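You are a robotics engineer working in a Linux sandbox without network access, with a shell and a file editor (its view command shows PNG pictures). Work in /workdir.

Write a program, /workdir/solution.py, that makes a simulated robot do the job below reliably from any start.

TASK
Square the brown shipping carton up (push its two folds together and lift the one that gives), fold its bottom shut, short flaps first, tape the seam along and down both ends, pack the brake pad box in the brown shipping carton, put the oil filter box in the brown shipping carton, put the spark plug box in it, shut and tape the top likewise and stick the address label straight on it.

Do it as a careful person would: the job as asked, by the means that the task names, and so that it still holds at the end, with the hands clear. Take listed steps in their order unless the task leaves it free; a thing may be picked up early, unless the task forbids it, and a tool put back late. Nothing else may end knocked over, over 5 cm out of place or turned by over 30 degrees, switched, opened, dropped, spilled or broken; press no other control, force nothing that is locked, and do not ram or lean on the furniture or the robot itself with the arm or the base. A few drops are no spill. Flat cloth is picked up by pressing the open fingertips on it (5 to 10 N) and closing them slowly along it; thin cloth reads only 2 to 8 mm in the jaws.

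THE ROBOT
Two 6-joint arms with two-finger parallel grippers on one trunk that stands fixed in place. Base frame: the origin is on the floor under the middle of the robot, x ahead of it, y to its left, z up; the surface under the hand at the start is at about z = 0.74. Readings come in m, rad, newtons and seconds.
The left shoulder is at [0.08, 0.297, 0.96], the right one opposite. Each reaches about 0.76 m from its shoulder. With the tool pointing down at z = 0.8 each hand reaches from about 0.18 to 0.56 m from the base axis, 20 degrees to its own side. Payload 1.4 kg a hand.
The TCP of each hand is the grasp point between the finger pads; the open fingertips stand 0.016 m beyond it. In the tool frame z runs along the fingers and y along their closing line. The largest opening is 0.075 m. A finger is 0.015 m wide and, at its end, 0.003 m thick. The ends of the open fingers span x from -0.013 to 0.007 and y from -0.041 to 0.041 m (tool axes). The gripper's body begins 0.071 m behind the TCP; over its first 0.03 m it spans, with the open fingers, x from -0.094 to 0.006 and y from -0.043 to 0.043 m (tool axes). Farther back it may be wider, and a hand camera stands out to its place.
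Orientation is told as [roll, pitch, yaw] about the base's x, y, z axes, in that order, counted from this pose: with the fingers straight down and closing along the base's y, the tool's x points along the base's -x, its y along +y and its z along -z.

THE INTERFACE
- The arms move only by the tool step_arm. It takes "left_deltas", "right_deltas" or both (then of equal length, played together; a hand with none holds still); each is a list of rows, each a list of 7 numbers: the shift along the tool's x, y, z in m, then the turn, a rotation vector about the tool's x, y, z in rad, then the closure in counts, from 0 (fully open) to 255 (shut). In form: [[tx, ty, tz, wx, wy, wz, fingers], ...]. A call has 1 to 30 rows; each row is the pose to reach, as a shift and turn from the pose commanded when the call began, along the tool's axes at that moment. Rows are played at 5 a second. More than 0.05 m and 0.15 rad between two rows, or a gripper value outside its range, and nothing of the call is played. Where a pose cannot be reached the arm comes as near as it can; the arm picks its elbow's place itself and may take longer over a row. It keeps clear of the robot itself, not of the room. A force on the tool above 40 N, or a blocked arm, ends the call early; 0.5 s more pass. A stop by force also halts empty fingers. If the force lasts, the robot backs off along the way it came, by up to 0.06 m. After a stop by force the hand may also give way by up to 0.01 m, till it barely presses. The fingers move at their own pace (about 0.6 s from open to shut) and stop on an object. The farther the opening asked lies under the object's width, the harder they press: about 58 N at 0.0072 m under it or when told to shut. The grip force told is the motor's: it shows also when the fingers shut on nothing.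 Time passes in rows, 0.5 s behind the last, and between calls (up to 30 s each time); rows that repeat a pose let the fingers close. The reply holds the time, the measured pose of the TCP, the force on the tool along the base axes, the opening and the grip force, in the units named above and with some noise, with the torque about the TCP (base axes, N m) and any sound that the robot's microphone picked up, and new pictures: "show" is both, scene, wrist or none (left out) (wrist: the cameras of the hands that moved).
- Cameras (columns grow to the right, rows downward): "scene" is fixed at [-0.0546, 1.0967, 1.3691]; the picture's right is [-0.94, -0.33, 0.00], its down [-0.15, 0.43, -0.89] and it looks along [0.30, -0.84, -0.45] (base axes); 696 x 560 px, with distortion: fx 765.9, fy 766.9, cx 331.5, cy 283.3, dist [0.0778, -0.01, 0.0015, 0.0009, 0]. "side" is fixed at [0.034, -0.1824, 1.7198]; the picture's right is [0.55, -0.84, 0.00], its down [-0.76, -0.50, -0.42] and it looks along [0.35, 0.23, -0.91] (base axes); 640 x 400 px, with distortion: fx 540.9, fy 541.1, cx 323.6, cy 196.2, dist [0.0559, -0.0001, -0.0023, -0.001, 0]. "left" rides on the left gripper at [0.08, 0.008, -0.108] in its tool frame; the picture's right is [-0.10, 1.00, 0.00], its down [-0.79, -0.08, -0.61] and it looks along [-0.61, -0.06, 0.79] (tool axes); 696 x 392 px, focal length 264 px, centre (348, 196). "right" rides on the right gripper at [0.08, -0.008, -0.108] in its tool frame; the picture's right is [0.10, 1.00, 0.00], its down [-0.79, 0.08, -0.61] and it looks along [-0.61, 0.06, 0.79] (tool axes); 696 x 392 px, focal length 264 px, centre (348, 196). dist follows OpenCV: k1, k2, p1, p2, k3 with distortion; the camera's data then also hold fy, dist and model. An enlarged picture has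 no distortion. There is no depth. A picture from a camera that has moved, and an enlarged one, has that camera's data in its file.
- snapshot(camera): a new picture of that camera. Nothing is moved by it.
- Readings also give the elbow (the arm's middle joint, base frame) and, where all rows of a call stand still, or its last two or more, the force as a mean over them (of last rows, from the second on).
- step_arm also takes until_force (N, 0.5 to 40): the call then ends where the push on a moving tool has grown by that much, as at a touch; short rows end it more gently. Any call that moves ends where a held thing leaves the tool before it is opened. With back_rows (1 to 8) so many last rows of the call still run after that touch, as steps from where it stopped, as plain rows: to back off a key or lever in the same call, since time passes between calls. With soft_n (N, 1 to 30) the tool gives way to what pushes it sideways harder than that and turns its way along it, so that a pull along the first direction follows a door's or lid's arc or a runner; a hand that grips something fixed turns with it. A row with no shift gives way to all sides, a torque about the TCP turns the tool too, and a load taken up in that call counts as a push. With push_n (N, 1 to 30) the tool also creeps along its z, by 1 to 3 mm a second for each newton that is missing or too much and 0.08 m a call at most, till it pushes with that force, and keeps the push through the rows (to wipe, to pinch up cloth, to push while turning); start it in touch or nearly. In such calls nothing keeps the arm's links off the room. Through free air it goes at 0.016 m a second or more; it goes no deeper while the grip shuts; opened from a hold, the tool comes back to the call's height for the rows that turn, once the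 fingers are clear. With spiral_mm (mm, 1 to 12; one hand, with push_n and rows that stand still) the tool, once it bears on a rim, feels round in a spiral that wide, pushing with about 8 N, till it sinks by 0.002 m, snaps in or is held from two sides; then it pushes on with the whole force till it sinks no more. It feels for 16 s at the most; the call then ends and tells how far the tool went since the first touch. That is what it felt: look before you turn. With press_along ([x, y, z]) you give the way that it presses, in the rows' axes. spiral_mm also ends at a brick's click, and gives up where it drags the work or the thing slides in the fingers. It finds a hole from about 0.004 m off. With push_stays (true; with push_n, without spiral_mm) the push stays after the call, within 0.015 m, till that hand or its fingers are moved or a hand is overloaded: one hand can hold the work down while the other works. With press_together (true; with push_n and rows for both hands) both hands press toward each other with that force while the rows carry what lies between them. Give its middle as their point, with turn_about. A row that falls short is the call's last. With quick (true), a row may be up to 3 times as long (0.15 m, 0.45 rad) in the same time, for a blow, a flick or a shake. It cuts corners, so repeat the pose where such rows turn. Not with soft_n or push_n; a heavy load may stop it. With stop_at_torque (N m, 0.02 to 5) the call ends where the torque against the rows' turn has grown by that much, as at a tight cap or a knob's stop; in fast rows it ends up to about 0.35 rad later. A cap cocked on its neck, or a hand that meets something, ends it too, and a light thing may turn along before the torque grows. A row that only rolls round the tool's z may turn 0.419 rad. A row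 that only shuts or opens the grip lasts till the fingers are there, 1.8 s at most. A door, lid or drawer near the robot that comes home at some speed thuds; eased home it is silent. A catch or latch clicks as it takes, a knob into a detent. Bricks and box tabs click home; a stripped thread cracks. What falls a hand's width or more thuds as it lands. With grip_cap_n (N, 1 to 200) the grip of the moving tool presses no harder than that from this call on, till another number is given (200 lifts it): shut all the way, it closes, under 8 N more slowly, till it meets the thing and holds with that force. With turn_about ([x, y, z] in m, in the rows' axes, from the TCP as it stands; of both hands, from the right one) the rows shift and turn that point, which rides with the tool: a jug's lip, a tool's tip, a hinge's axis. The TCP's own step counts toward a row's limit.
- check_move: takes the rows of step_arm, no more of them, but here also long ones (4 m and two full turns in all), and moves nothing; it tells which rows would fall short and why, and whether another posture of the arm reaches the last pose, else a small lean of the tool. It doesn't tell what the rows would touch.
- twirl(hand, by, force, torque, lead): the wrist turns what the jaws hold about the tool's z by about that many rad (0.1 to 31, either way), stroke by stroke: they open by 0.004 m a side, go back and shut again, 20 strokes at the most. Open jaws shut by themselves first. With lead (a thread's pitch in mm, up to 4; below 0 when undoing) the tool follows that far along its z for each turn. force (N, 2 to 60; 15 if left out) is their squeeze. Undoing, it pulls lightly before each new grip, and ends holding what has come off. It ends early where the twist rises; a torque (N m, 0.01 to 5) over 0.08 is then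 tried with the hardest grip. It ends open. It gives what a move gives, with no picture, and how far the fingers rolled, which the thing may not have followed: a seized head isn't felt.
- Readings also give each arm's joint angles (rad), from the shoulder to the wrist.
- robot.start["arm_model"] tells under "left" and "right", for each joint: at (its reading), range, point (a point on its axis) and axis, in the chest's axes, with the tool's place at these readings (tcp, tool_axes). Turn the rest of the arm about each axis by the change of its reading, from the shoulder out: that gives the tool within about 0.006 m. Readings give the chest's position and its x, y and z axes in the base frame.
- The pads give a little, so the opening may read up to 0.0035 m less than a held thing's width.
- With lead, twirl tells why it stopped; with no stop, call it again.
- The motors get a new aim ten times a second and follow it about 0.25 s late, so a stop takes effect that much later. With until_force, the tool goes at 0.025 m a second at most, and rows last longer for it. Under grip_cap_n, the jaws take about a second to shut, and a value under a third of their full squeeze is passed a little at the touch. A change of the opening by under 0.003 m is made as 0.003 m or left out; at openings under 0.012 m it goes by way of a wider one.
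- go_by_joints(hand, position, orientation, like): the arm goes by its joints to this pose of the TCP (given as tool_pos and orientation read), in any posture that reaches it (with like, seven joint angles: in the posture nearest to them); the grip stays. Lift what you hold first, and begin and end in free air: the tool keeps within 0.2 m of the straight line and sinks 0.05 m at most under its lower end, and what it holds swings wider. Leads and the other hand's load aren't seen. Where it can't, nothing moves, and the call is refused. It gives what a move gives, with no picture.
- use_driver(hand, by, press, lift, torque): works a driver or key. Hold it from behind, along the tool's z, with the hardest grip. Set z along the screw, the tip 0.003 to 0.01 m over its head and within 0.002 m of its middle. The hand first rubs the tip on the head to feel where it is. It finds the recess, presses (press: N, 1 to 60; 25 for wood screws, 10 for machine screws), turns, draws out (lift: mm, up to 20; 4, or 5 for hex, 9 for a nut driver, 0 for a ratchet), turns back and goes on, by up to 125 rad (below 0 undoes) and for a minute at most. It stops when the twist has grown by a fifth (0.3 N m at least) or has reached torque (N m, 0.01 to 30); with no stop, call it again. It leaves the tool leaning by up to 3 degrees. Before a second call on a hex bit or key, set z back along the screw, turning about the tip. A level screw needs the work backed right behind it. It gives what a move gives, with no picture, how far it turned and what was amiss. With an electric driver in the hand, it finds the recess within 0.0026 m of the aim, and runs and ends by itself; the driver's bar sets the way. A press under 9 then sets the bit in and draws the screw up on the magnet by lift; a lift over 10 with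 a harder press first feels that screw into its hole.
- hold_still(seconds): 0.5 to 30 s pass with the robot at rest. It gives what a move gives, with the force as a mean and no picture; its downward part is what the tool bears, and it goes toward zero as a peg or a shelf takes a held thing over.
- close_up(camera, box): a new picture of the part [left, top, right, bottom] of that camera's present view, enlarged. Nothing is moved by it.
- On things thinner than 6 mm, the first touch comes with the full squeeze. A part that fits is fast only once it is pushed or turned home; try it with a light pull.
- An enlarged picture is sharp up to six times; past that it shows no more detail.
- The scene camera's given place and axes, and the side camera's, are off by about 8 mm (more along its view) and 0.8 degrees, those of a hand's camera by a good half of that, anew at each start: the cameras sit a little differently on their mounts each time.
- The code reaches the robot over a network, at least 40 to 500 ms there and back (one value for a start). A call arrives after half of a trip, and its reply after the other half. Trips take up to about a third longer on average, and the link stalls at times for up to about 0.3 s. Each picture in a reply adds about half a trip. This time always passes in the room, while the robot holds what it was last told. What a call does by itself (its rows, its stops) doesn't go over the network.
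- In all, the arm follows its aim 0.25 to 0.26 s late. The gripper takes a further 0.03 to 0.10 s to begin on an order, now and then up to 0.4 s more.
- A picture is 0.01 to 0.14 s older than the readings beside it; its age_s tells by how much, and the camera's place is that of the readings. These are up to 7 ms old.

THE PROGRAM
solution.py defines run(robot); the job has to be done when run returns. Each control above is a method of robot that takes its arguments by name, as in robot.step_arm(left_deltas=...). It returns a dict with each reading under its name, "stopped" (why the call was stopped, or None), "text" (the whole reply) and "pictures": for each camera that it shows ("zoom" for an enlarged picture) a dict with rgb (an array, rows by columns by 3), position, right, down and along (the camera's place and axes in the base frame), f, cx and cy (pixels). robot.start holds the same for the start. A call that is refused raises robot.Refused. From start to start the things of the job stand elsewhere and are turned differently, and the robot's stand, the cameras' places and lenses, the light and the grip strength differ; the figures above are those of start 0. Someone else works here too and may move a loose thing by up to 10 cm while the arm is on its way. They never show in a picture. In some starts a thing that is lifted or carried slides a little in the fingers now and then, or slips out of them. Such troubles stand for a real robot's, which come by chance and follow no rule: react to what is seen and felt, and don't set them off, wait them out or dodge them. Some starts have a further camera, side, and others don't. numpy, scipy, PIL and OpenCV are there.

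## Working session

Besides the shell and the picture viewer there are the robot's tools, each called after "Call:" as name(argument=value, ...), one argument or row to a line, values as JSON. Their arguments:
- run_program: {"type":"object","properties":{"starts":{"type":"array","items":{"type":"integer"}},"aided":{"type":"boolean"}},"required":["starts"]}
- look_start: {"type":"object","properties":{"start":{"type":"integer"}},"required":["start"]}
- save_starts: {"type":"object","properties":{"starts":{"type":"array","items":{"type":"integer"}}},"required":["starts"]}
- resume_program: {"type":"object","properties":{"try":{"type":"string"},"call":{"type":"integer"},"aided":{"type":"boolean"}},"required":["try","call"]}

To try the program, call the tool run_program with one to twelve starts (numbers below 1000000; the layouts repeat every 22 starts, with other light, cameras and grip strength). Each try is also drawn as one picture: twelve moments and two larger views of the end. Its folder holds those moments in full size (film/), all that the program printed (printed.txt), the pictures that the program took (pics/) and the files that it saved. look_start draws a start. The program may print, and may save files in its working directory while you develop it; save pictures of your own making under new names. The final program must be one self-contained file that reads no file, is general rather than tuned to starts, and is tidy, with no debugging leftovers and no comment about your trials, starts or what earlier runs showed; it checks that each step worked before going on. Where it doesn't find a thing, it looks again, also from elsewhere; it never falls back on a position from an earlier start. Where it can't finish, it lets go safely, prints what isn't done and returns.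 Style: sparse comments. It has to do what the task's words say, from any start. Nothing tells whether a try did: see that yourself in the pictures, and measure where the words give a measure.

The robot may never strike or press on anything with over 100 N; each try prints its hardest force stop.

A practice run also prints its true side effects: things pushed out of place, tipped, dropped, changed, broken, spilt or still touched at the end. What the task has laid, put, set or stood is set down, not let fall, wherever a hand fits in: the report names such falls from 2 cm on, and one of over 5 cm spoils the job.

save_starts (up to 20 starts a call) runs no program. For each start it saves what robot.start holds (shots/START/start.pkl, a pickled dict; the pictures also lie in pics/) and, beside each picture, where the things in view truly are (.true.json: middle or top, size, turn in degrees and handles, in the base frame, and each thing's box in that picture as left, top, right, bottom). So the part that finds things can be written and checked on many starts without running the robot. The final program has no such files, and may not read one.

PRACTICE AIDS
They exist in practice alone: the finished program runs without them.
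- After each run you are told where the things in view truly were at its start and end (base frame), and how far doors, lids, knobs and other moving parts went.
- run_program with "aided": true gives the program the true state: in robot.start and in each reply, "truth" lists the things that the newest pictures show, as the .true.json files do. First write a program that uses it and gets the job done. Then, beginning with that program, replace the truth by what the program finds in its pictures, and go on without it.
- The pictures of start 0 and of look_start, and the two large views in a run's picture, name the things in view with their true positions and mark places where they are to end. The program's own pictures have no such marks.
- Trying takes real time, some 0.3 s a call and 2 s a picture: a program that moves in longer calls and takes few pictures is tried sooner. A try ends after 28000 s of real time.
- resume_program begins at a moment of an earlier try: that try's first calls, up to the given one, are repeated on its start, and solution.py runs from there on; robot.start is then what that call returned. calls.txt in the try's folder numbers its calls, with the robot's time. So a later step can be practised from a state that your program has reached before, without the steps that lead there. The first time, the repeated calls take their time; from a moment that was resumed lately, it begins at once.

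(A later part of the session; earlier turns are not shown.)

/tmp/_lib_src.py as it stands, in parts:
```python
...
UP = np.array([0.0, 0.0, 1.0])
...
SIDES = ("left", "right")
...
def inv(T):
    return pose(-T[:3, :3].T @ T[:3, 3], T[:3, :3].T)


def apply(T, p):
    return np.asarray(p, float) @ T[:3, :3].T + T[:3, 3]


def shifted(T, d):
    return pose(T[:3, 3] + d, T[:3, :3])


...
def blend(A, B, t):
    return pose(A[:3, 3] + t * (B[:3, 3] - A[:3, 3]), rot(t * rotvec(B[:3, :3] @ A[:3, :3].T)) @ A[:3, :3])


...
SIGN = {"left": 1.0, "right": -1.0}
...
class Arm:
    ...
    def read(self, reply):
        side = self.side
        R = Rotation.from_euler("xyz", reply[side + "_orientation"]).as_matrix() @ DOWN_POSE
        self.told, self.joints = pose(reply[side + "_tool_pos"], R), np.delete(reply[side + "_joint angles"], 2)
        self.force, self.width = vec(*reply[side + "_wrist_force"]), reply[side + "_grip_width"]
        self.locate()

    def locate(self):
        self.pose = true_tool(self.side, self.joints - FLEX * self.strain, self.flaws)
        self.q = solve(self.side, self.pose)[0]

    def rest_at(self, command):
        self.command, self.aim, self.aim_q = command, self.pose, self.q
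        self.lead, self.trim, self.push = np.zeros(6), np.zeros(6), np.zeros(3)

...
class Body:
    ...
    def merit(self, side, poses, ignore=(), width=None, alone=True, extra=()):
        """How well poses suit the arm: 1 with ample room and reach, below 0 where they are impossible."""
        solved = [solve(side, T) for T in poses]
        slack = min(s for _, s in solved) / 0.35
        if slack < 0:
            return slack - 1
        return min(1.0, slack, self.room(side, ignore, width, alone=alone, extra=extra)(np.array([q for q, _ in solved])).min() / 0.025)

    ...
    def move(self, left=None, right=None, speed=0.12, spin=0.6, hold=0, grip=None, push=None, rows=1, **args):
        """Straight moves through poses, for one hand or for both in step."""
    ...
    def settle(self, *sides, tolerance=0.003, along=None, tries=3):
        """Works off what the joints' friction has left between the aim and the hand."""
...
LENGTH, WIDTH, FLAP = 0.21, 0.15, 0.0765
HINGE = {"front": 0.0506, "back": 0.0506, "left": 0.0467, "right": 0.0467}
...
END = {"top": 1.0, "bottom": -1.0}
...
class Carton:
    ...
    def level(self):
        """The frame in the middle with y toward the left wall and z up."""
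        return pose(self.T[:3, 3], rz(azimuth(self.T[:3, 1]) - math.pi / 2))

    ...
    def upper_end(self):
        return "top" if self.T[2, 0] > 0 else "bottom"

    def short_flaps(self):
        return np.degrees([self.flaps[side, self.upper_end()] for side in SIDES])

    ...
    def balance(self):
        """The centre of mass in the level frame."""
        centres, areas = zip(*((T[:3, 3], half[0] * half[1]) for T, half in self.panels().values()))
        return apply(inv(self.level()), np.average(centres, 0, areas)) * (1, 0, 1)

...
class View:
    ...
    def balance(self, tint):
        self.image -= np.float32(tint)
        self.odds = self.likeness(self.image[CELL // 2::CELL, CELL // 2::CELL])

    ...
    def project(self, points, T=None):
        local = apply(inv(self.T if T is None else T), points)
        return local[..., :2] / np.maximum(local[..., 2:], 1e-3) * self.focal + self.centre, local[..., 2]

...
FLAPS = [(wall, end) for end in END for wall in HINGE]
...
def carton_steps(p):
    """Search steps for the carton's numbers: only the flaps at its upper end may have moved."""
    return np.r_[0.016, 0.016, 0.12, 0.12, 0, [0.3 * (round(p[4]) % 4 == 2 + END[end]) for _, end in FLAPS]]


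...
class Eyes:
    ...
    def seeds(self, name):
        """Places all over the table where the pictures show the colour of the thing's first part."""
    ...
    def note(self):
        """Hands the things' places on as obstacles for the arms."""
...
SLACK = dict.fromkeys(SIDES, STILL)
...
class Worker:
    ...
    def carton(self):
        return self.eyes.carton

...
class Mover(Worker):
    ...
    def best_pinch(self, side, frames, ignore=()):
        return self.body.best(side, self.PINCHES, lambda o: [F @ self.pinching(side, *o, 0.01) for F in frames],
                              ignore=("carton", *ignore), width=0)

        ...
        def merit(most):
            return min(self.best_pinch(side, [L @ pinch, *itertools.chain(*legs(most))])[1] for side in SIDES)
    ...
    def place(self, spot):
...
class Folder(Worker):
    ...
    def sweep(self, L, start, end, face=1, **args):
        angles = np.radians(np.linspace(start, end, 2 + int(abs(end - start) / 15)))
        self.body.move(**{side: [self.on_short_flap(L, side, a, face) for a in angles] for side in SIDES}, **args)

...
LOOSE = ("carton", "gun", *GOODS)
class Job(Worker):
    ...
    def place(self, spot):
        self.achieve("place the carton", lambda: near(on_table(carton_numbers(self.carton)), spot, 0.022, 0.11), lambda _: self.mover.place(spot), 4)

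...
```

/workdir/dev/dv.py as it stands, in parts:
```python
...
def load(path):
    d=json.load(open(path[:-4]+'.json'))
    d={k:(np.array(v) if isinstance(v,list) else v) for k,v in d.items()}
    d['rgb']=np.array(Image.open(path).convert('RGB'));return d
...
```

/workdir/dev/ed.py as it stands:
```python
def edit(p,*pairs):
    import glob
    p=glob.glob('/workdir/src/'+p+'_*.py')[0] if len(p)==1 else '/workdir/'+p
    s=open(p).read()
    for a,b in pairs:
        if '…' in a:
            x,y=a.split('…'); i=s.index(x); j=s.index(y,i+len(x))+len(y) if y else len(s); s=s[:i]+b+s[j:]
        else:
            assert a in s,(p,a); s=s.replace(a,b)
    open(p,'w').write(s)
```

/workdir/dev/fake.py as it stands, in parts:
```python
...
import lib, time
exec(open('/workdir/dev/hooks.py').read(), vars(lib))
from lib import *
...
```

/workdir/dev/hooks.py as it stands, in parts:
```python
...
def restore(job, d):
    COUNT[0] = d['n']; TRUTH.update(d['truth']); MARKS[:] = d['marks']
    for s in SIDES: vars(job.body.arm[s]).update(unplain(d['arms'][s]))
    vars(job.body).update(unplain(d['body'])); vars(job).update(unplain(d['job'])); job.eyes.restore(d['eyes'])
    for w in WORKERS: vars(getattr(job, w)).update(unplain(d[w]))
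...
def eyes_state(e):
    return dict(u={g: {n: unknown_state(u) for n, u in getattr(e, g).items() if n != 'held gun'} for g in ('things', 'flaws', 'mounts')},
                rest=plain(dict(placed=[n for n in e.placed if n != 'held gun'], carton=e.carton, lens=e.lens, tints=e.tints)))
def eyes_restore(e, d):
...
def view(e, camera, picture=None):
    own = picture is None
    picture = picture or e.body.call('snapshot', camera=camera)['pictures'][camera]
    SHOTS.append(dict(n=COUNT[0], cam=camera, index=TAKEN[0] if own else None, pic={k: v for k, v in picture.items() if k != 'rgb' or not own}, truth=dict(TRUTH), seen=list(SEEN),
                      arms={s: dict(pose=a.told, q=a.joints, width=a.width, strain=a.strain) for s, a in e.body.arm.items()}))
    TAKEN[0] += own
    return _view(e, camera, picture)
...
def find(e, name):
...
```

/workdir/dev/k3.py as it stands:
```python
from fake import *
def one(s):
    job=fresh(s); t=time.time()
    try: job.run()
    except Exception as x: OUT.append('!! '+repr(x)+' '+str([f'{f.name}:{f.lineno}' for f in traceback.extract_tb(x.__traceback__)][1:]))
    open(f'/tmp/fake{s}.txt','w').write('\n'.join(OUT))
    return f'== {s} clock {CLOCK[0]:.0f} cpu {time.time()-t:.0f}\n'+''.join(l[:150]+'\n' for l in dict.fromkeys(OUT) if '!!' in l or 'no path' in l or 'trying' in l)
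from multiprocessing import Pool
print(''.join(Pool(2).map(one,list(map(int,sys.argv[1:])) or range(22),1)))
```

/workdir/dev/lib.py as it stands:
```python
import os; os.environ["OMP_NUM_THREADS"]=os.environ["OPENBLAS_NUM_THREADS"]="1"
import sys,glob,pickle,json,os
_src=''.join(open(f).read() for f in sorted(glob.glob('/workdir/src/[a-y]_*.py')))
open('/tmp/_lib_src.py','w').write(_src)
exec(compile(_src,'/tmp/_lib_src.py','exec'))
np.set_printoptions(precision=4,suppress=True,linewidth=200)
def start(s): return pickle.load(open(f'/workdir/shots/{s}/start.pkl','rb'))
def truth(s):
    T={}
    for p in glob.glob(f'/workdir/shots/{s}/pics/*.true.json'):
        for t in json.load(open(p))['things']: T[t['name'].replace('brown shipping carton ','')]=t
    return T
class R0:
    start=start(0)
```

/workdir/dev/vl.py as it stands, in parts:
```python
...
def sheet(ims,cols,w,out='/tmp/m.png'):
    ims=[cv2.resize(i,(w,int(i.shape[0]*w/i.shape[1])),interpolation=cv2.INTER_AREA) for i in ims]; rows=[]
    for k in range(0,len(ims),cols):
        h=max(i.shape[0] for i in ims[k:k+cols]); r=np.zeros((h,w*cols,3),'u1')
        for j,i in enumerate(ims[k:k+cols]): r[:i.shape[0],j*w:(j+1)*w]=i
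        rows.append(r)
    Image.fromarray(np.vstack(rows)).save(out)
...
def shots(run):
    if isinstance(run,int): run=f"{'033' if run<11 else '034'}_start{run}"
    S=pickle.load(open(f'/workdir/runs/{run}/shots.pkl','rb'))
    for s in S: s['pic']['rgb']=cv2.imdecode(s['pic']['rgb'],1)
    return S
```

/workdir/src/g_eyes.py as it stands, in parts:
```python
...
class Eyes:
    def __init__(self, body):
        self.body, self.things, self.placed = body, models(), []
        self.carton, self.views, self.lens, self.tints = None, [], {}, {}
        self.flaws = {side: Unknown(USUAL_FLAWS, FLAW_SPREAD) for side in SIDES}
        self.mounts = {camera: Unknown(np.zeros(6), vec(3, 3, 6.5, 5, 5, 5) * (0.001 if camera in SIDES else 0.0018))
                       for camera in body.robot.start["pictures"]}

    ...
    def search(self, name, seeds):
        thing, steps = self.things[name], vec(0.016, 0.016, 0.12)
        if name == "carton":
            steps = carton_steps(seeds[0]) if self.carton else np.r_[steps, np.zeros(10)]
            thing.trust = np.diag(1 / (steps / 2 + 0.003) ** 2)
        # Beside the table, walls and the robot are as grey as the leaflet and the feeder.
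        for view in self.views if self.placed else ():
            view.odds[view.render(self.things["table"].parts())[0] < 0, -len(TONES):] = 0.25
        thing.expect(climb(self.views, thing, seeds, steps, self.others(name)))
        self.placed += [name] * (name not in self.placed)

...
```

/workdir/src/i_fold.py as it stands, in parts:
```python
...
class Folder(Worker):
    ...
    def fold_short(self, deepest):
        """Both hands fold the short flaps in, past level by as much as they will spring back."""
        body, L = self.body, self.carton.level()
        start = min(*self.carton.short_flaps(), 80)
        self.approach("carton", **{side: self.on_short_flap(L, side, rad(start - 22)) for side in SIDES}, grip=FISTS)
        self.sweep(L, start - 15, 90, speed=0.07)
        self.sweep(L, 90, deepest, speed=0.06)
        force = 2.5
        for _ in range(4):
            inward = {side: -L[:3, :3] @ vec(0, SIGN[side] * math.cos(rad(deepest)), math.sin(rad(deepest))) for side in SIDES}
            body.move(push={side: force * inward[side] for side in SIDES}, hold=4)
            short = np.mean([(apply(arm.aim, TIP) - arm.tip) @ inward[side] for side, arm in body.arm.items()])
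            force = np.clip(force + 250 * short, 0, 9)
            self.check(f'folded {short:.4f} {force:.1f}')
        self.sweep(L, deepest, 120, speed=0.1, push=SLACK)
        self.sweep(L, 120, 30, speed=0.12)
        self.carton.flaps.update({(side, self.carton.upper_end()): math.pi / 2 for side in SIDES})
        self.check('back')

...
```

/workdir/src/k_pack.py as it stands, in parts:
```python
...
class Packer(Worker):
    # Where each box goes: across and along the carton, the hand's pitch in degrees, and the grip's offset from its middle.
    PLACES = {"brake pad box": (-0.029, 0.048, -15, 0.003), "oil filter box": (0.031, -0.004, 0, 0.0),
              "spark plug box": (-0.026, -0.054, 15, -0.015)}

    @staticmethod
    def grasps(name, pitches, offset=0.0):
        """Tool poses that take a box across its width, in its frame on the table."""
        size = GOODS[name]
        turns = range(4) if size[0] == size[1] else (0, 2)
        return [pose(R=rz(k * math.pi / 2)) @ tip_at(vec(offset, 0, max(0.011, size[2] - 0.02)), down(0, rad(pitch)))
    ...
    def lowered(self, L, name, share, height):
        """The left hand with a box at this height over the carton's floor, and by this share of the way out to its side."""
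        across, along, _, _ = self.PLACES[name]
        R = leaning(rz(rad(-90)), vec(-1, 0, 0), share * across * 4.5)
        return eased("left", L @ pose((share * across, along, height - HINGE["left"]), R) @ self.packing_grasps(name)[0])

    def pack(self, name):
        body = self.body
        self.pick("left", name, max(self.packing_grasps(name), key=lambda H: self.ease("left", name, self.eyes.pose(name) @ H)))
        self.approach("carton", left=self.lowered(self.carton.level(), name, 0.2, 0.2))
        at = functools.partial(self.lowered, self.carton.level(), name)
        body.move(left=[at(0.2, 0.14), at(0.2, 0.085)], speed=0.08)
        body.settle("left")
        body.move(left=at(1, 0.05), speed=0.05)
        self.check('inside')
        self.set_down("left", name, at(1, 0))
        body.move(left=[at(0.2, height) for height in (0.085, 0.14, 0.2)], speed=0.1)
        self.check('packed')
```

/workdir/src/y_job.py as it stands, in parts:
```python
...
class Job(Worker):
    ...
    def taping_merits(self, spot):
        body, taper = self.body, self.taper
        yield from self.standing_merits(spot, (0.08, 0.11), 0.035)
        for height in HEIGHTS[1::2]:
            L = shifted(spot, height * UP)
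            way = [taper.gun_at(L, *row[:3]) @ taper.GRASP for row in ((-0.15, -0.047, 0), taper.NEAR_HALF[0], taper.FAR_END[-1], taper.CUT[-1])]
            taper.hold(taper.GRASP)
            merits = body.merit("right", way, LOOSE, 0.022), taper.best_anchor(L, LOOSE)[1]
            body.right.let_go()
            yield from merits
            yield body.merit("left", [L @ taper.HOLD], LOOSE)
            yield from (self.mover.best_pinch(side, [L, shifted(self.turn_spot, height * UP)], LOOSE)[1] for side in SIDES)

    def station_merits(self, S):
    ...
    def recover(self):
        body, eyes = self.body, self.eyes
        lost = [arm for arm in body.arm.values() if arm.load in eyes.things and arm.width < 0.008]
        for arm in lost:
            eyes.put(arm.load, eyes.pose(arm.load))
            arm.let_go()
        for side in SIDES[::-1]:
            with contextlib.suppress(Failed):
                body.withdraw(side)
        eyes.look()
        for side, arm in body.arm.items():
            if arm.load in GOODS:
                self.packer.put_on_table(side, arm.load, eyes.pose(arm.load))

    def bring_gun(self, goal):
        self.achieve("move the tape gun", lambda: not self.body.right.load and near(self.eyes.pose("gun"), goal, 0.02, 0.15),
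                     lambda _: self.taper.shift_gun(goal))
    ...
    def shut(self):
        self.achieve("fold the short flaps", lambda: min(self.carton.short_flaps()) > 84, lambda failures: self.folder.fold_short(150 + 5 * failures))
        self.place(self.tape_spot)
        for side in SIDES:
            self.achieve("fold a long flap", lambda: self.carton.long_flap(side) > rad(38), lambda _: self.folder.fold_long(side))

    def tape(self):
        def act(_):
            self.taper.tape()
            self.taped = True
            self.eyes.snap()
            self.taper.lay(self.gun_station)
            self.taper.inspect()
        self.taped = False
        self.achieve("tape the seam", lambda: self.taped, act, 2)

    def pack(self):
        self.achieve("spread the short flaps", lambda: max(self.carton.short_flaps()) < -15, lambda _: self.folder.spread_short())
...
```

```bash
cd /workdir/dev; python3 - <<'E'
from ed import edit
edit('y',("self.mover.best_pinch(side, [L, shifted(self.turn_spot, height * UP)], LOOSE)[1] for side in SIDES)","self.mover.best_pinch(side, frames, LOOSE)[1] for side in SIDES)"),
('''            yield body.merit("left", [L @ taper.HOLD], LOOSE)
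''','''            yield body.merit("left", [L @ taper.HOLD], LOOSE)
            frames = [shifted(blend(self.turn_spot, spot, t), (height + rise) * UP) for t, rise in ((0, 0.015), (0.5, 0.03), (1, 0.03), (1, 0.015))]
'''),
('''        self.place(self.tape_spot)
''','''        self.eyes.fast |= {(side, self.carton.upper_end()) for side in SIDES}
        self.place(self.tape_spot)
'''),
('''lambda: self.taped, act, 2)
''','''lambda: self.taped, act, 2)
        self.eyes.fast |= {(wall, self.carton.upper_end()) for wall in HINGE}
'''))
edit('f',('def carton_steps(p):…in FLAPS]]\n','''def carton_steps(p, fast):
    """Search steps for the carton's numbers; of its flaps, only loose ones at the upper end can have moved."""
    return np.r_[0.016, 0.016, 0.12, 0.12, 0, [0.3 * (round(p[4]) == 2 + END[end] and (wall, end) not in fast) for wall, end in FLAPS]]
'''))
edit('g',("carton_steps(seeds[0])","carton_steps(seeds[0], self.fast)"),("self.carton, self.views, self.lens, self.tints = None, [], {}, {}","self.carton, self.fast, self.views, self.lens, self.tints = None, set(), [], {}, {}"))
edit('dev/hooks.py',("carton=e.carton,","carton=e.carton, fast=set(e.fast),"))
edit('i',('''        self.sweep(L, deepest, 120, speed=0.1, push=SLACK)
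''','''        for side, arm in body.arm.items():
            _, y, z = apply(inv(L), arm.tip)
            self.carton.flaps[side, self.carton.upper_end()] = 0.61 * (math.atan2(LENGTH / 2 - SIGN[side] * y, z - HINGE[side]) + 0.07)
        print('expected', self.carton.short_flaps())  # dev
        self.sweep(L, deepest, 120, speed=0.1, push=SLACK)
'''),('''        self.carton.flaps.update({(side, self.carton.upper_end()): math.pi / 2 for side in SIDES})
''',''))
edit('k',('(-0.029, 0.048, -15, 0.003), "oil filter box": (0.031, -0.004, 0, 0.0)','(-0.034, 0.048, -15, 0.003), "oil filter box": (0.038, -0.012, 0, 0.0)'),
('''        body.settle("left")
        body.move(left=at(1, 0.05), speed=0.05)
''','''        body.move(left=at(1, 0.055), speed=0.05, hold=1)
        body.settle("left")
'''),("share * across * 4.5","share * across * 5"))
E
python3 k3.py 4 5; grep "folded\|back " ../runs/052_start9/out.txt | sed -n '4,5p;13,14p' | cut -c1-130; cat > sn.py <<'E'
from vl import *
import lib
exec(open('/workdir/dev/hooks.py').read(), vars(lib))
from lib import *
print=builtins.print
for n in ('view','snap','find','gun_in_hand'): setattr(Eyes,n,getattr(lib,'_'+n))
class Run:
    def __init__(self,name):
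        self.dir=glob.glob(f'/workdir/runs/{name}')[0]; self.shots,self.snaps=pickle.load(open(self.dir+'/snaps.pkl','rb'))
        self.files=sorted(glob.glob(self.dir+'/pics/*.png'),key=lambda f:int(os.path.basename(f).split('_')[0])); self.files=self.files[-sum(s['index'] is not None for s in self.shots):]
    def job(self,k):
        job=Job(R0); e=job.eyes; S=self.snaps[k]; e.restore(S['eyes']); e.views=[]
        for i in S['shots']:
            s=self.shots[i]; assert s['cam'] in self.files[s['index']]
            for side,a in e.body.arm.items(): d=s['arms'][side]; a.joints,a.told,a.strain,a.width,a.flaws=d['q'],d['pose'],d['strain'],d['width'],e.flaws[side].value; a.locate(); a.rest_at(a.told); a.opening=a.width
            v=e.view(s['cam'],{**s['pic'],'rgb':np.array(Image.open(self.files[s['index']]).convert('RGB'))}); v.balance(e.tints[s['cam']]); v.cam=s['cam']; e.views.append(v)
        e.note(); job.S=S; return job
def crop(v,point,size,im=None,out=260):
    (u,w),d=v.project(point); r=size*v.focal[0]/max(d,0.05); im=np.clip(v.rgb,0,255).astype('u1') if im is None else im
    return cv2.warpAffine(im,np.float32([[out/2/r,0,out/2-u*out/2/r],[0,out/2/r,out*.375-w*out/2/r]]),(out,out*3//4))
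E
python3 - <<'E'
from sn import *
r=Run('052_start9'); ims=[]
for k in (32,48):
    job=r.job(k); e=job.eyes; e.find('carton'); L=e.carton.level()
    ims+=[crop(v,apply(L,(0,0,.03)),.17,out=330) for v in e.views]
sheet(ims,4,330)
E
```

```text
== 4 clock 801 cpu 23
== 5 clock 831 cpu 23
  !! unreachable right [ 0.5213 -0.2118  0.821 ] -0.01 ['<lambda>', 'place', 'carry']

#198 folded -0.0036 2.0 le=[ 2  5 -4] re=[ 6 -1  1]: th=90 lb=156 rb=151 c=[361  19 866] yaw=-1 turn=90 tilt=0 FL=[ 0 -2  2] FR=[-
#200 back le=[ 1 -2  0] re=[ 0  1 -1]: th=89 lb=92 rb=89 c=[360  18 866] yaw=-1 turn=90 tilt=-0 FL=[ 0 -1 -3] FR=[-1  1 -3]
#590 folded 0.0117 9.0 le=[ 10 -18  15] re=[ 9  0 -2]: th=87 lt=121 rt=151 c=[365  16 792] yaw=1 turn=-90 tilt=-0 FL=[ 2 -9 16] FR
#592 back le=[ 5 -3  3] re=[6 4 5]: th=87 lt=72 rt=90 c=[365  16 792] yaw=1 turn=-90 tilt=-0 FL=[ 1 -1 -2] FR=[2 3 0]
```

View /tmp/m.png

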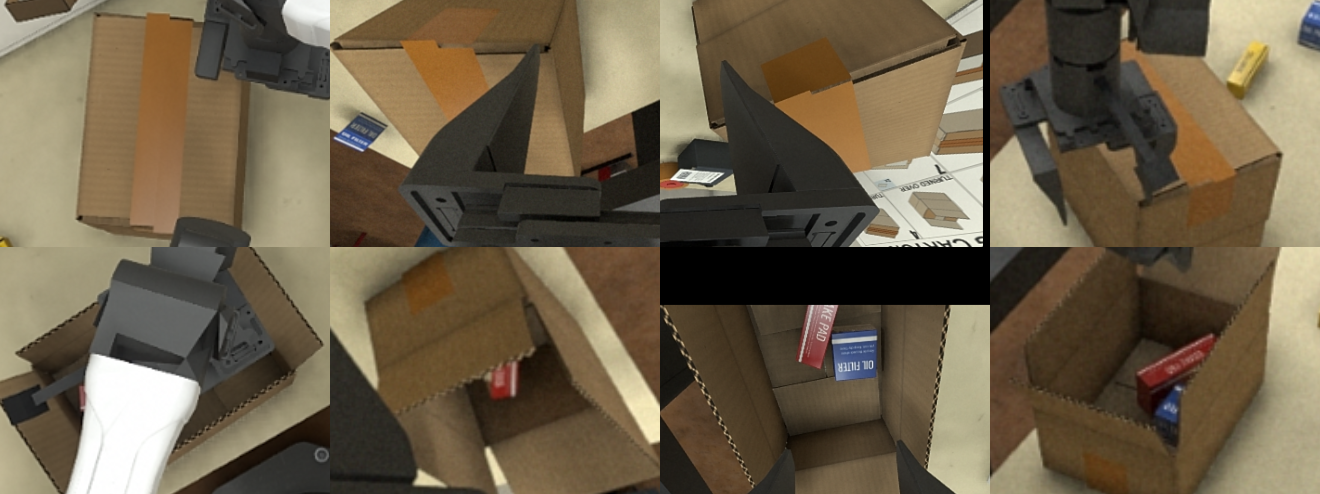

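```bash
cd /workdir; wc -l src/*.py; cat src/y_job.py; cat src/z_run.py 2>/dev/null; cat dev/y1.py; cat dev/b.sh
```

```text
   128 src/a_geom.py
   219 src/b_arm.py
   292 src/c_motion.py
   101 src/d_things.py
   308 src/e_vision.py
    54 src/f_models.py
   217 src/g_eyes.py
   133 src/h_move.py
   175 src/i_fold.py
   142 src/j_tape.py
   104 src/k_pack.py
    58 src/l_label.py
   213 src/y_job.py
  2144 total


# ---------------------------------------------------------------- the job

LOOSE = ("carton", "gun", *GOODS)


class Job(Worker):
    def __init__(self, robot):
        body = Body(robot)
        super().__init__(body, Eyes(body))
        self.mover, self.folder, self.taper, self.packer, self.labeller = (
            kind(self.body, self.eyes) for kind in (Mover, Folder, Taper, Packer, Labeller))

    def on_table(self, points):
        """How far the points stay inside the table's edges."""
        local = apply(inv(self.eyes.pose("table")), points) - TABLETOP / 2 * (1, 0, 0)
        return (TABLETOP / 2 - np.abs(local))[..., :2].min(-1)

    def standing_merits(self, spot, half, overhang=0.0):
        rim = apply(spot, [(x * half[0], y * half[1], z) for x in np.linspace(-1, 1, 7) for y in np.linspace(-1, 1, 7) for z in (0.01, 0.07)])
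        yield (self.on_table(rim).min() + overhang) / 0.012
        yield min(box_distance(rim, box).min() for name, box in self.body.boxes.items() if name.startswith(("feeder", "leaflet"))) / 0.035

    @staticmethod
    def first_turn(start, end):
        return [start @ pose((-0.015, 0, HEIGHTS[0])), end @ pose(0.16 * UP, ry(rad(70)))]

    def turning_merits(self, spot):
        yield from self.standing_merits(spot, (0.08, 0.11))
        L = shifted(spot, HEIGHTS[3] * UP)
        yield 0.5 + self.body.merit("left", [self.packer.lowered(L, name, 1, 0) for name in GOODS], ("table", *LOOSE), 0)
        yield from (self.mover.best_pinch(side, self.first_turn(spot, spot), LOOSE)[1] for side in SIDES)

    def squaring_merits(self, B):
        body, folder = self.body, self.folder
        yield from self.standing_merits(B @ pose((0, -WIDTH / 2, 0)), (0.127, 0.18), 0.06)
        yield body.merit("right", [shifted(folder.on_fold(B, 0), -0.016 * B[:3, 1]), folder.on_fold(B, rad(146))], ("table", *LOOSE), 0)
        yield body.merit("left", [folder.backstop(B)], ("table", *LOOSE), 0)
        yield from (0.15 + self.mover.best_pinch(side, self.first_turn(B, self.turn_spot), LOOSE)[1] for side in SIDES)

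    def taping_merits(self, spot):
        body, taper = self.body, self.taper
        yield from self.standing_merits(spot, (0.08, 0.11), 0.035)
        for height in HEIGHTS[1::2]:
            L = shifted(spot, height * UP)
            way = [taper.gun_at(L, *row[:3]) @ taper.GRASP for row in ((-0.15, -0.047, 0), taper.NEAR_HALF[0], taper.FAR_END[-1], taper.CUT[-1])]
            taper.hold(taper.GRASP)
            merits = body.merit("right", way, LOOSE, 0.022), taper.best_anchor(L, LOOSE)[1]
            body.right.let_go()
            yield from merits
            yield body.merit("left", [L @ taper.HOLD], LOOSE)
            frames = [shifted(blend(self.turn_spot, spot, t), (height + rise) * UP) for t, rise in ((0, 0.015), (0.5, 0.03), (1, 0.03), (1, 0.015))]
            yield from (self.mover.best_pinch(side, frames, LOOSE)[1] for side in SIDES)

    def station_merits(self, S):
        balls = apply(S, GUN_BALLS[:, :3])
        yield self.on_table(balls[5:]).min() / 0.02
        yield (box_distance(balls, self.body.boxes["feeder"]) - GUN_BALLS[:, 3]).min() / 0.025
        yield self.body.merit("right", [shifted(S @ Taper.GRASP, z * UP) for z in (0, 0.08)], ("table", *LOOSE))

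    def plan(self):
        """Chooses where the carton is squared, turned and taped, and where the gun lies ready to hand."""
        def spots(xs, ys, yaws, liked):
            numbers = sorted(itertools.product(xs, ys, np.radians(yaws)), key=lambda p: np.linalg.norm((p - liked) * (1, 1, 0.2)))
            return [on_table(p) for p in numbers]
        self.turn_spot, m1 = choose(spots(np.arange(0.35, 0.5, 0.01), np.arange(0.02, 0.17, 0.02), [0, -10, 10], vec(0.37, 0.02, 0)), self.turning_merits, 0.6)
        here = vec(*self.carton.floor()[:2, 3], 0)
        self.flat_spot, self.flat_merit = choose(spots(np.arange(0.36, 0.5, 0.02), np.arange(-0.02, 0.2, 0.02), [0, 10, 20], here), self.squaring_merits, 0.8)
        self.tape_spot, m3 = choose(spots(np.arange(0.36, 0.52, 0.02), np.arange(-0.12, 0.1, 0.02), range(25, 76, 5), vec(0.44, -0.06, rad(55))),
                                    self.taping_merits, 0.8)
        self.gun_home = self.eyes.pose("gun")
        x, y, _ = apply(self.gun_home, ROLL)
        stations = spots(x + np.arange(-0.24, 0.01, 0.04), y + np.arange(-0.06, 0.1, 0.03), [25, 35, 45, 55], vec(x, y, rad(35)))
        self.gun_station, m4 = choose(stations @ pose(-ROLL * (1, 1, 0)), self.station_merits, 0.7)
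        for S, m in ((self.turn_spot, self.turning_merits), (self.flat_spot, self.squaring_merits), (self.tape_spot, self.taping_merits), (self.gun_station, self.station_merits)):  # dev
            print('spot', m.__name__[:4], S[:2, 3].round(2), round(deg(azimuth(S[:3, 0]))), np.minimum(1, np.round(list(m(S)), 1)))  # dev

    def in_the_way(self, name, T, zones):
        """How far a box at this pose reaches into the zones."""
        rim = apply(T, GOODS[name] / 2 * np.array(list(itertools.product((-1, 0, 1), (-1, 1), (0, 2)))))
        return -min(box_distance(rim, zone).min() for zone in zones)

    def free_places(self, name, zones):
        zones = zones + [(T, half + 0.03 * (other in GOODS)) for other, (T, half) in self.body.boxes.items() if other not in (name, "table")]
        places = sorted(itertools.product(np.arange(0.26, 0.66, 0.03), np.arange(-0.05, 0.56, 0.03)), key=lambda p: math.dist(p, (0.38, 0.38)))
        poses = [on_table((*place, rad(yaw))) for place in places if self.on_table((*place, 0)) > 0.05 for yaw in range(-180, 180, 30)]
        return [P for P in poses if self.in_the_way(name, P, zones) < -0.012]

    def park(self, names, zones):
        """Moves these boxes, if need be from hand to hand, out of the zones and to where the left hand can pack them from."""
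        packer = self.packer

        def misplaced():
            return [name for name in names if self.in_the_way(name, self.eyes.pose(name), zones) > 0
                    or packer.handy(name, self.eyes.pose(name), self.turn_spot) < 0.2]

        def act(_):
            for relay, name in itertools.product((False, True), misplaced()):
                goals = [P for P in self.free_places(name, [] if relay else zones)
                         if (max(packer.ease("left", name, P @ H) for H in packer.grasps(name, (30,))) if relay else packer.handy(name, P, self.turn_spot)) > 0.5]
                plan, merit = packer.plan_shift(name, goals)
                print('park', name, relay, len(goals), merit)  # dev
                if merit > 0.1:
                    return packer.shift_box(name, *plan)
            raise Failed("a box is out of the hands' reach")
        self.achieve("bring the goods to hand", lambda: not misplaced(), act, 3 + 2 * len(names))

    def make_room(self):
        B, target = self.carton.floor(), self.flat_spot
        zones = [(blend(B, target, t) @ pose((0, -WIDTH / 2, 0)), vec(0.137, 0.19, 1)) for t in (0.3, 0.6, 1)]
        zones += [(target @ pose((0, 0.1, 0)), vec(0.1, 0.08, 1)), (self.turn_spot, vec(0.137, 0.17, 1)), (self.tape_spot, vec(0.12, 0.17, 1))]
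        frames = self.first_turn(target, self.turn_spot)
        hand = frames[0] @ self.mover.pinching("left", *self.mover.best_pinch("left", frames, LOOSE)[0], 0.015)
        zones += [(hand @ pose(ball[:3]), np.full(3, ball[3] + 0.015)) for ball in PALM if ball[3] > 0.02]
        self.park(GOODS, zones)

    def achieve(self, what, done, act, tries=3):
        """Acts until a look shows that the step is done; the act is told how often it has failed."""
        failures = moves = 0
        while not done():
            if failures >= tries or moves > 5:
                raise Failed(f"could not {what}")
            try:
                act(failures)
                self.eyes.look()
            except Moved as trouble:
                print(trouble)
                moves += 1
                continue
            except Failed as trouble:
                print(f"trying to {what}: {trouble}")
                self.recover()
            failures += 1
        self.mark(what)

    def recover(self):
        body, eyes = self.body, self.eyes
        lost = [arm for arm in body.arm.values() if arm.load in eyes.things and arm.width < 0.008]
        for arm in lost:
            eyes.put(arm.load, eyes.pose(arm.load))
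            arm.let_go()
        for side in SIDES[::-1]:
            with contextlib.suppress(Failed):
                body.withdraw(side)
        eyes.look()
        for side, arm in body.arm.items():
            if arm.load in GOODS:
                self.packer.put_on_table(side, arm.load, eyes.pose(arm.load))

    def bring_gun(self, goal):
        self.achieve("move the tape gun", lambda: not self.body.right.load and near(self.eyes.pose("gun"), goal, 0.02, 0.15),
                     lambda _: self.taper.shift_gun(goal))

    def square(self):
        def act(failures):
            self.achieve("slide the flat carton", lambda: self.carton.angle > rad(12) or near(self.carton.floor(), self.flat_spot, 0.03, 0.15)
                         and min(self.squaring_merits(self.carton.floor())) > self.flat_merit / 2, lambda _: self.mover.slide_flat(self.flat_spot))
            B = self.folder.open_carton((0.005, 0.004, 0.0065, 0.003, 0.008)[failures])
            if B is not None:
                self.folder.overbend(B)
        self.achieve("square the carton", lambda: self.carton.angle > rad(74), act, 5)

    def turn_to(self, turns):
        self.achieve("turn the carton", lambda: self.carton.turns() == turns, lambda _: self.mover.turn(self.turn_spot), 6)

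    def place(self, spot):
        self.achieve("place the carton", lambda: near(on_table(carton_numbers(self.carton)), spot, 0.022, 0.11), lambda _: self.mover.place(spot), 4)

    def shut(self):
        self.achieve("fold the short flaps", lambda: min(self.carton.short_flaps()) > 84, lambda failures: self.folder.fold_short(150 + 5 * failures))
        self.eyes.fast |= {(side, self.carton.upper_end()) for side in SIDES}
        self.place(self.tape_spot)
        for side in SIDES:
            self.achieve("fold a long flap", lambda: self.carton.long_flap(side) > rad(38), lambda _: self.folder.fold_long(side))

    def tape(self):
        def act(_):
            self.taper.tape()
            self.taped = True
            self.eyes.snap()
            self.taper.lay(self.gun_station)
            self.taper.inspect()
        self.taped = False
        self.achieve("tape the seam", lambda: self.taped, act, 2)
        self.eyes.fast |= {(wall, self.carton.upper_end()) for wall in HINGE}

    def pack(self):
        self.achieve("spread the short flaps", lambda: max(self.carton.short_flaps()) < -15, lambda _: self.folder.spread_short())
        self.body.rest()
        for name in GOODS:
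            self.achieve(f"pack the {name}", lambda: self.packer.inside(name), lambda _: self.packer.pack(name))

    def run(self):
        self.eyes.survey()
        self.plan()
        self.bring_gun(self.gun_station)
        self.make_room()
        self.square()
        self.turn_to(1)
        self.shut()
        self.tape()
        self.place(self.turn_spot)
        self.turn_to(2)
        self.turn_to(3)
        self.pack()
        self.shut()
        self.tape()
        self.bring_gun(self.gun_home)
        self.place(self.turn_spot)
        self.labeller.stick()
        self.body.rest()
        self.eyes.snap()
TRUST = True
def run(robot):
    job = begin(robot)
    try: job.run()
    except Exception: print(traceback.format_exc())
    finally: save()
#!/bin/sh
# usage: dev/b.sh experiment.py [state.pkl]
cd /workdir
cat src/[a-y]_*.py dev/hooks.py > solution.py
if [ -n "$2" ]; then python3 -c "import sys,zlib,base64;print('STATE=%r'%base64.b64encode(zlib.compress(open('$2','rb').read())).decode())" >> solution.py; fi
cat $1 >> solution.py
python3 -c "import solution"
```

```bash
cd /workdir; cat src/k_pack.py src/l_label.py
```

```text
# ---------------------------------------------------------------- the goods

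class Packer(Worker):
    # Where each box goes: across and along the carton, the hand's pitch in degrees, and the grip's offset from its middle.
    PLACES = {"brake pad box": (-0.034, 0.048, -15, 0.003), "oil filter box": (0.038, -0.012, 0, 0.0),
              "spark plug box": (-0.026, -0.054, 15, -0.015)}

    @staticmethod
    def grasps(name, pitches, offset=0.0):
        """Tool poses that take a box across its width, in its frame on the table."""
        size = GOODS[name]
        turns = range(4) if size[0] == size[1] else (0, 2)
        return [pose(R=rz(k * math.pi / 2)) @ tip_at(vec(offset, 0, max(0.011, size[2] - 0.02)), down(0, rad(pitch)))
                for pitch in pitches for k in turns]

    def packing_grasps(self, name):
        return self.grasps(name, self.PLACES[name][2:3], self.PLACES[name][3])

    def ease(self, side, name, T):
        return self.body.merit(side, [T, shifted(T, 0.06 * UP)], ("table", name), min(OPEN, GOODS[name][1] + 0.03))

    def handy(self, name, P, spot):
        """How well the left hand could take the box here once the open carton stands on the spot."""
        carton = shifted(spot, 0.15 * UP), vec(0.08, 0.165, 0.02)
        return max(self.body.merit("left", [P @ H, shifted(P @ H, 0.06 * UP)], ("table", "carton", name), OPEN, extra=[carton])
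                   for H in self.packing_grasps(name))

    def pick(self, side, name, H, skew=0.0):
        """Takes a box; with a skew, the closing jaws turn it by that much."""
        body, arm, size = self.body, self.body.arm[side], GOODS[name]
        opening, reach, askew = min(OPEN, size[1] + 0.03), (size[0] - size[1]) / 2, pose(R=rz(skew)) @ H
        self.approach(name, **{side: shifted(self.eyes.pose(name) @ askew, 0.06 * UP)}, grip={side: opening})
        T = self.eyes.pose(name) @ askew
        body.move(**{side: [shifted(T, 0.045 * UP), shifted(T, 0.002 * UP)]}, speed=0.08, hold=1)
        body.settle(side)
        if abs(body.grip(side, SHUT, 12) - size[1]) > 0.008:
            body.grip(side, opening)
            raise Failed(f"the jaws missed the {name}")
        self.eyes.take(name)
        self.H, arm.load = H, name
        arm.carried = np.array([(*apply(inv(H), (x, 0, size[2] / 2)), size[1] * 0.6) for x in (-reach, 0, reach)])
        body.move(**{side: shifted(T, 0.05 * UP)})

    def set_down(self, side, name, T):
        """Lowers the box until it stands, lets go and draws the fingers out."""
        body = self.body
        body.move(**{side: shifted(T, 0.012 * UP)}, speed=0.06)
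        body.touch(side, -0.025 * UP)
        print('set down', body.arm[side].pose[:3, 3] - T[:3, 3])  # dev
        body.arm[side].let_go()
        body.grip(side, GOODS[name][1] + 0.01)
        body.move(**{side: shifted(body.arm[side].aim, 0.055 * UP)}, speed=0.08)

    def plan_shift(self, name, goals):
        """The hand, grasp, skew and the earliest of the goals with which a box is moved best, and their merit."""
        T, plans = self.eyes.pose(name), []
        for skew, lean, side in itertools.product((0, 0.2, -0.2, 0.38, -0.38), (0, 0.15, -0.15), SIDES):
            for H in pose(0.013 * UP, rx(lean)) @ pose(-0.012 * UP) @ self.grasps(name, (0, 15, -15, 30, 45, 58)):
                plans.append((min(self.ease(side, name, T @ pose(R=rz(skew)) @ H), 0.6 - abs(skew) / 2 - abs(lean)), side, H, skew))
        best = None, 0.0
        for merit, side, H, skew in sorted(plans, key=lambda plan: -plan[0])[:12]:
            if merit > best[1] + 0.05:
                P, merit = choose(goals, lambda P: [self.ease(side, name, P @ H)], merit)
                best = max(best, ((side, H, skew, P), merit), key=lambda plan: plan[1])
        return best

    def shift_box(self, name, side, H, skew, P):
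        print('shift', name, side, skew, P[:3, 3])  # dev
        self.pick(side, name, H, skew)
        self.put_on_table(side, name, P)

    def put_on_table(self, side, name, P):
        self.body.go(**{side: shifted(P @ self.H, 0.05 * UP)})
        self.set_down(side, name, P @ self.H)
        self.eyes.put(name, P)
        self.eyes.look(name)

    def inside(self, name):
        """Whether the last pictures show the box's colour in the carton."""
        floor = np.mgrid[-0.07:0.071:0.005, -0.1:0.101:0.005, 0:1].reshape(3, -1).T + (GOODS[name][2] - HINGE["left"]) * UP
        shown = self.eyes.showing(apply(self.carton.level(), floor), COLOURS[self.eyes.things[name].prisms[0].colour])
        print('inside', name, np.nansum(shown) * 0.005 ** 2 / GOODS[name][:2].prod(), np.isnan(shown).mean())  # dev
        return name not in self.eyes.placed and np.nansum(shown) * 0.005 ** 2 > 0.1 * GOODS[name][:2].prod()

    def lowered(self, L, name, share, height):
        """The left hand with a box at this height over the carton's floor, and by this share of the way out to its side."""
        across, along, _, _ = self.PLACES[name]
        R = leaning(rz(rad(-90)), vec(-1, 0, 0), share * across * 5)
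        return eased("left", L @ pose((share * across, along, height - HINGE["left"]), R) @ self.packing_grasps(name)[0])

    def pack(self, name):
        body = self.body
        self.pick("left", name, max(self.packing_grasps(name), key=lambda H: self.ease("left", name, self.eyes.pose(name) @ H)))
        self.approach("carton", left=self.lowered(self.carton.level(), name, 0.2, 0.2))
        at = functools.partial(self.lowered, self.carton.level(), name)
        body.move(left=[at(0.2, 0.14), at(0.2, 0.085)], speed=0.08)
        body.move(left=at(1, 0.055), speed=0.05, hold=1)
        body.settle("left")
        self.check('inside')
        self.set_down("left", name, at(1, 0))
        body.move(left=[at(0.2, height) for height in (0.085, 0.14, 0.2)], speed=0.1)
        self.check('packed')


# ---------------------------------------------------------------- the label

class Labeller(Worker):
    THIRD, PINCHED = LABEL[0] / 3, 0.024

    @staticmethod
    def pointing(pitch):
        """The hand pointing ahead and down with one finger over the other."""
        return axes(vec(math.cos(pitch), 0, -math.sin(pitch)), y=UP)

    def taking(self, pitch):
        """Poses in front of the label's free end, round it, holding it, and away with it."""
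        R, crease = self.pointing(pitch), vec(-0.026 - self.THIRD / 2, 0, FEEDER[2])
        held = crease - self.PINCHED * R[:, 2]
        points = [crease - (self.PINCHED + 0.028, 0, 0), crease - (self.PINCHED, 0, 0), held, held + (-0.02, 0, 0.04), held + (-0.02, 0, 0.12)]
        return [self.eyes.pose("feeder") @ tip_at(p, R) for p in points]

    def laying(self, M, pitch):
        """Poses that land the label's hanging end and then lay it flat round the middle of the frame."""
        R = self.pointing(pitch)
        points = [vec(LABEL[0] / 2 - 2 * self.THIRD * math.cos(a), 0, 2 * self.THIRD * math.sin(a)) - self.PINCHED * R[:, 2]
                  for a in np.linspace(pitch + rad(17), 0, 5)]
        return [M @ tip_at(p, R) for p in [points[0] + 0.03 * UP] + points]

    def stick(self):
        body, L = self.body, self.carton.level()
        M = L @ pose((-0.032, 0, LID), rz(rad(90)))
        pitch, m1 = body.best("right", np.radians([30, 38, 46, 54, 62]), self.taking, ignore=("feeder",), width=0.035)
        lay_pitch, m2 = body.best("right", np.radians([38, 30, 46]), lambda p: self.laying(M, p), ignore=("carton",), width=0.012)
        print('label', deg(pitch), m1, deg(lay_pitch), m2)  # dev
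        before, around, holding, *away = self.taking(pitch)
        self.approach("feeder", right=before, grip={"right": 0.035})
        body.move(right=around, speed=0.03, hold=1)
        body.move(right=holding, grip={"right": SHUT}, rows=3, hold=4)
        body.move(right=away, speed=0.05)
        body.right.load, body.right.carried = "label", np.array([(0, -0.015, 0.07, 0.045)])
        over, *lowering = self.laying(M, lay_pitch)
        body.go(right=over)
        self.eyes.snap()
        body.move(right=lowering, speed=0.03, hold=1)
        body.right.let_go()
        self.check('laid')
        spots = [apply(M, (k * self.THIRD, side * 0.018, 0)) for k in (0, 1, -1) for side in (1, -1)]
        options = [leaning(down(rad(yaw), rad(pitch)), M[:3, 0], rad(lean)) for lean in (20, 0, 35) for yaw in (-40, -90, 0) for pitch in (15, 35)]
        R, merit = body.best("left", options, lambda R: [tip_at(p + 0.02 * UP, R) for p in spots[:4]], ignore=("carton",), width=0, alone=False)
        print('press', merit)  # dev
        body.go(left=tip_at(spots[0] + 0.03 * UP, R), grip={"left": SHUT})
        for k, spot in enumerate(spots):
            body.move(left=tip_at(spot + 0.015 * UP, R))
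            body.move(left=tip_at(spot, R), push={"left": -6 * UP}, speed=0.03, hold=2)
            if k == 1:
                body.grip("right", 0.012)
                body.move(right=shifted(body.right.aim, -0.035 * M[:3, 0] + 0.005 * UP), speed=0.03)
                body.move(right=shifted(body.right.aim, -0.05 * M[:3, 0] + 0.06 * UP))
            body.move(left=tip_at(spot + 0.015 * UP, R), push={"left": STILL})
        self.check('stuck')
```

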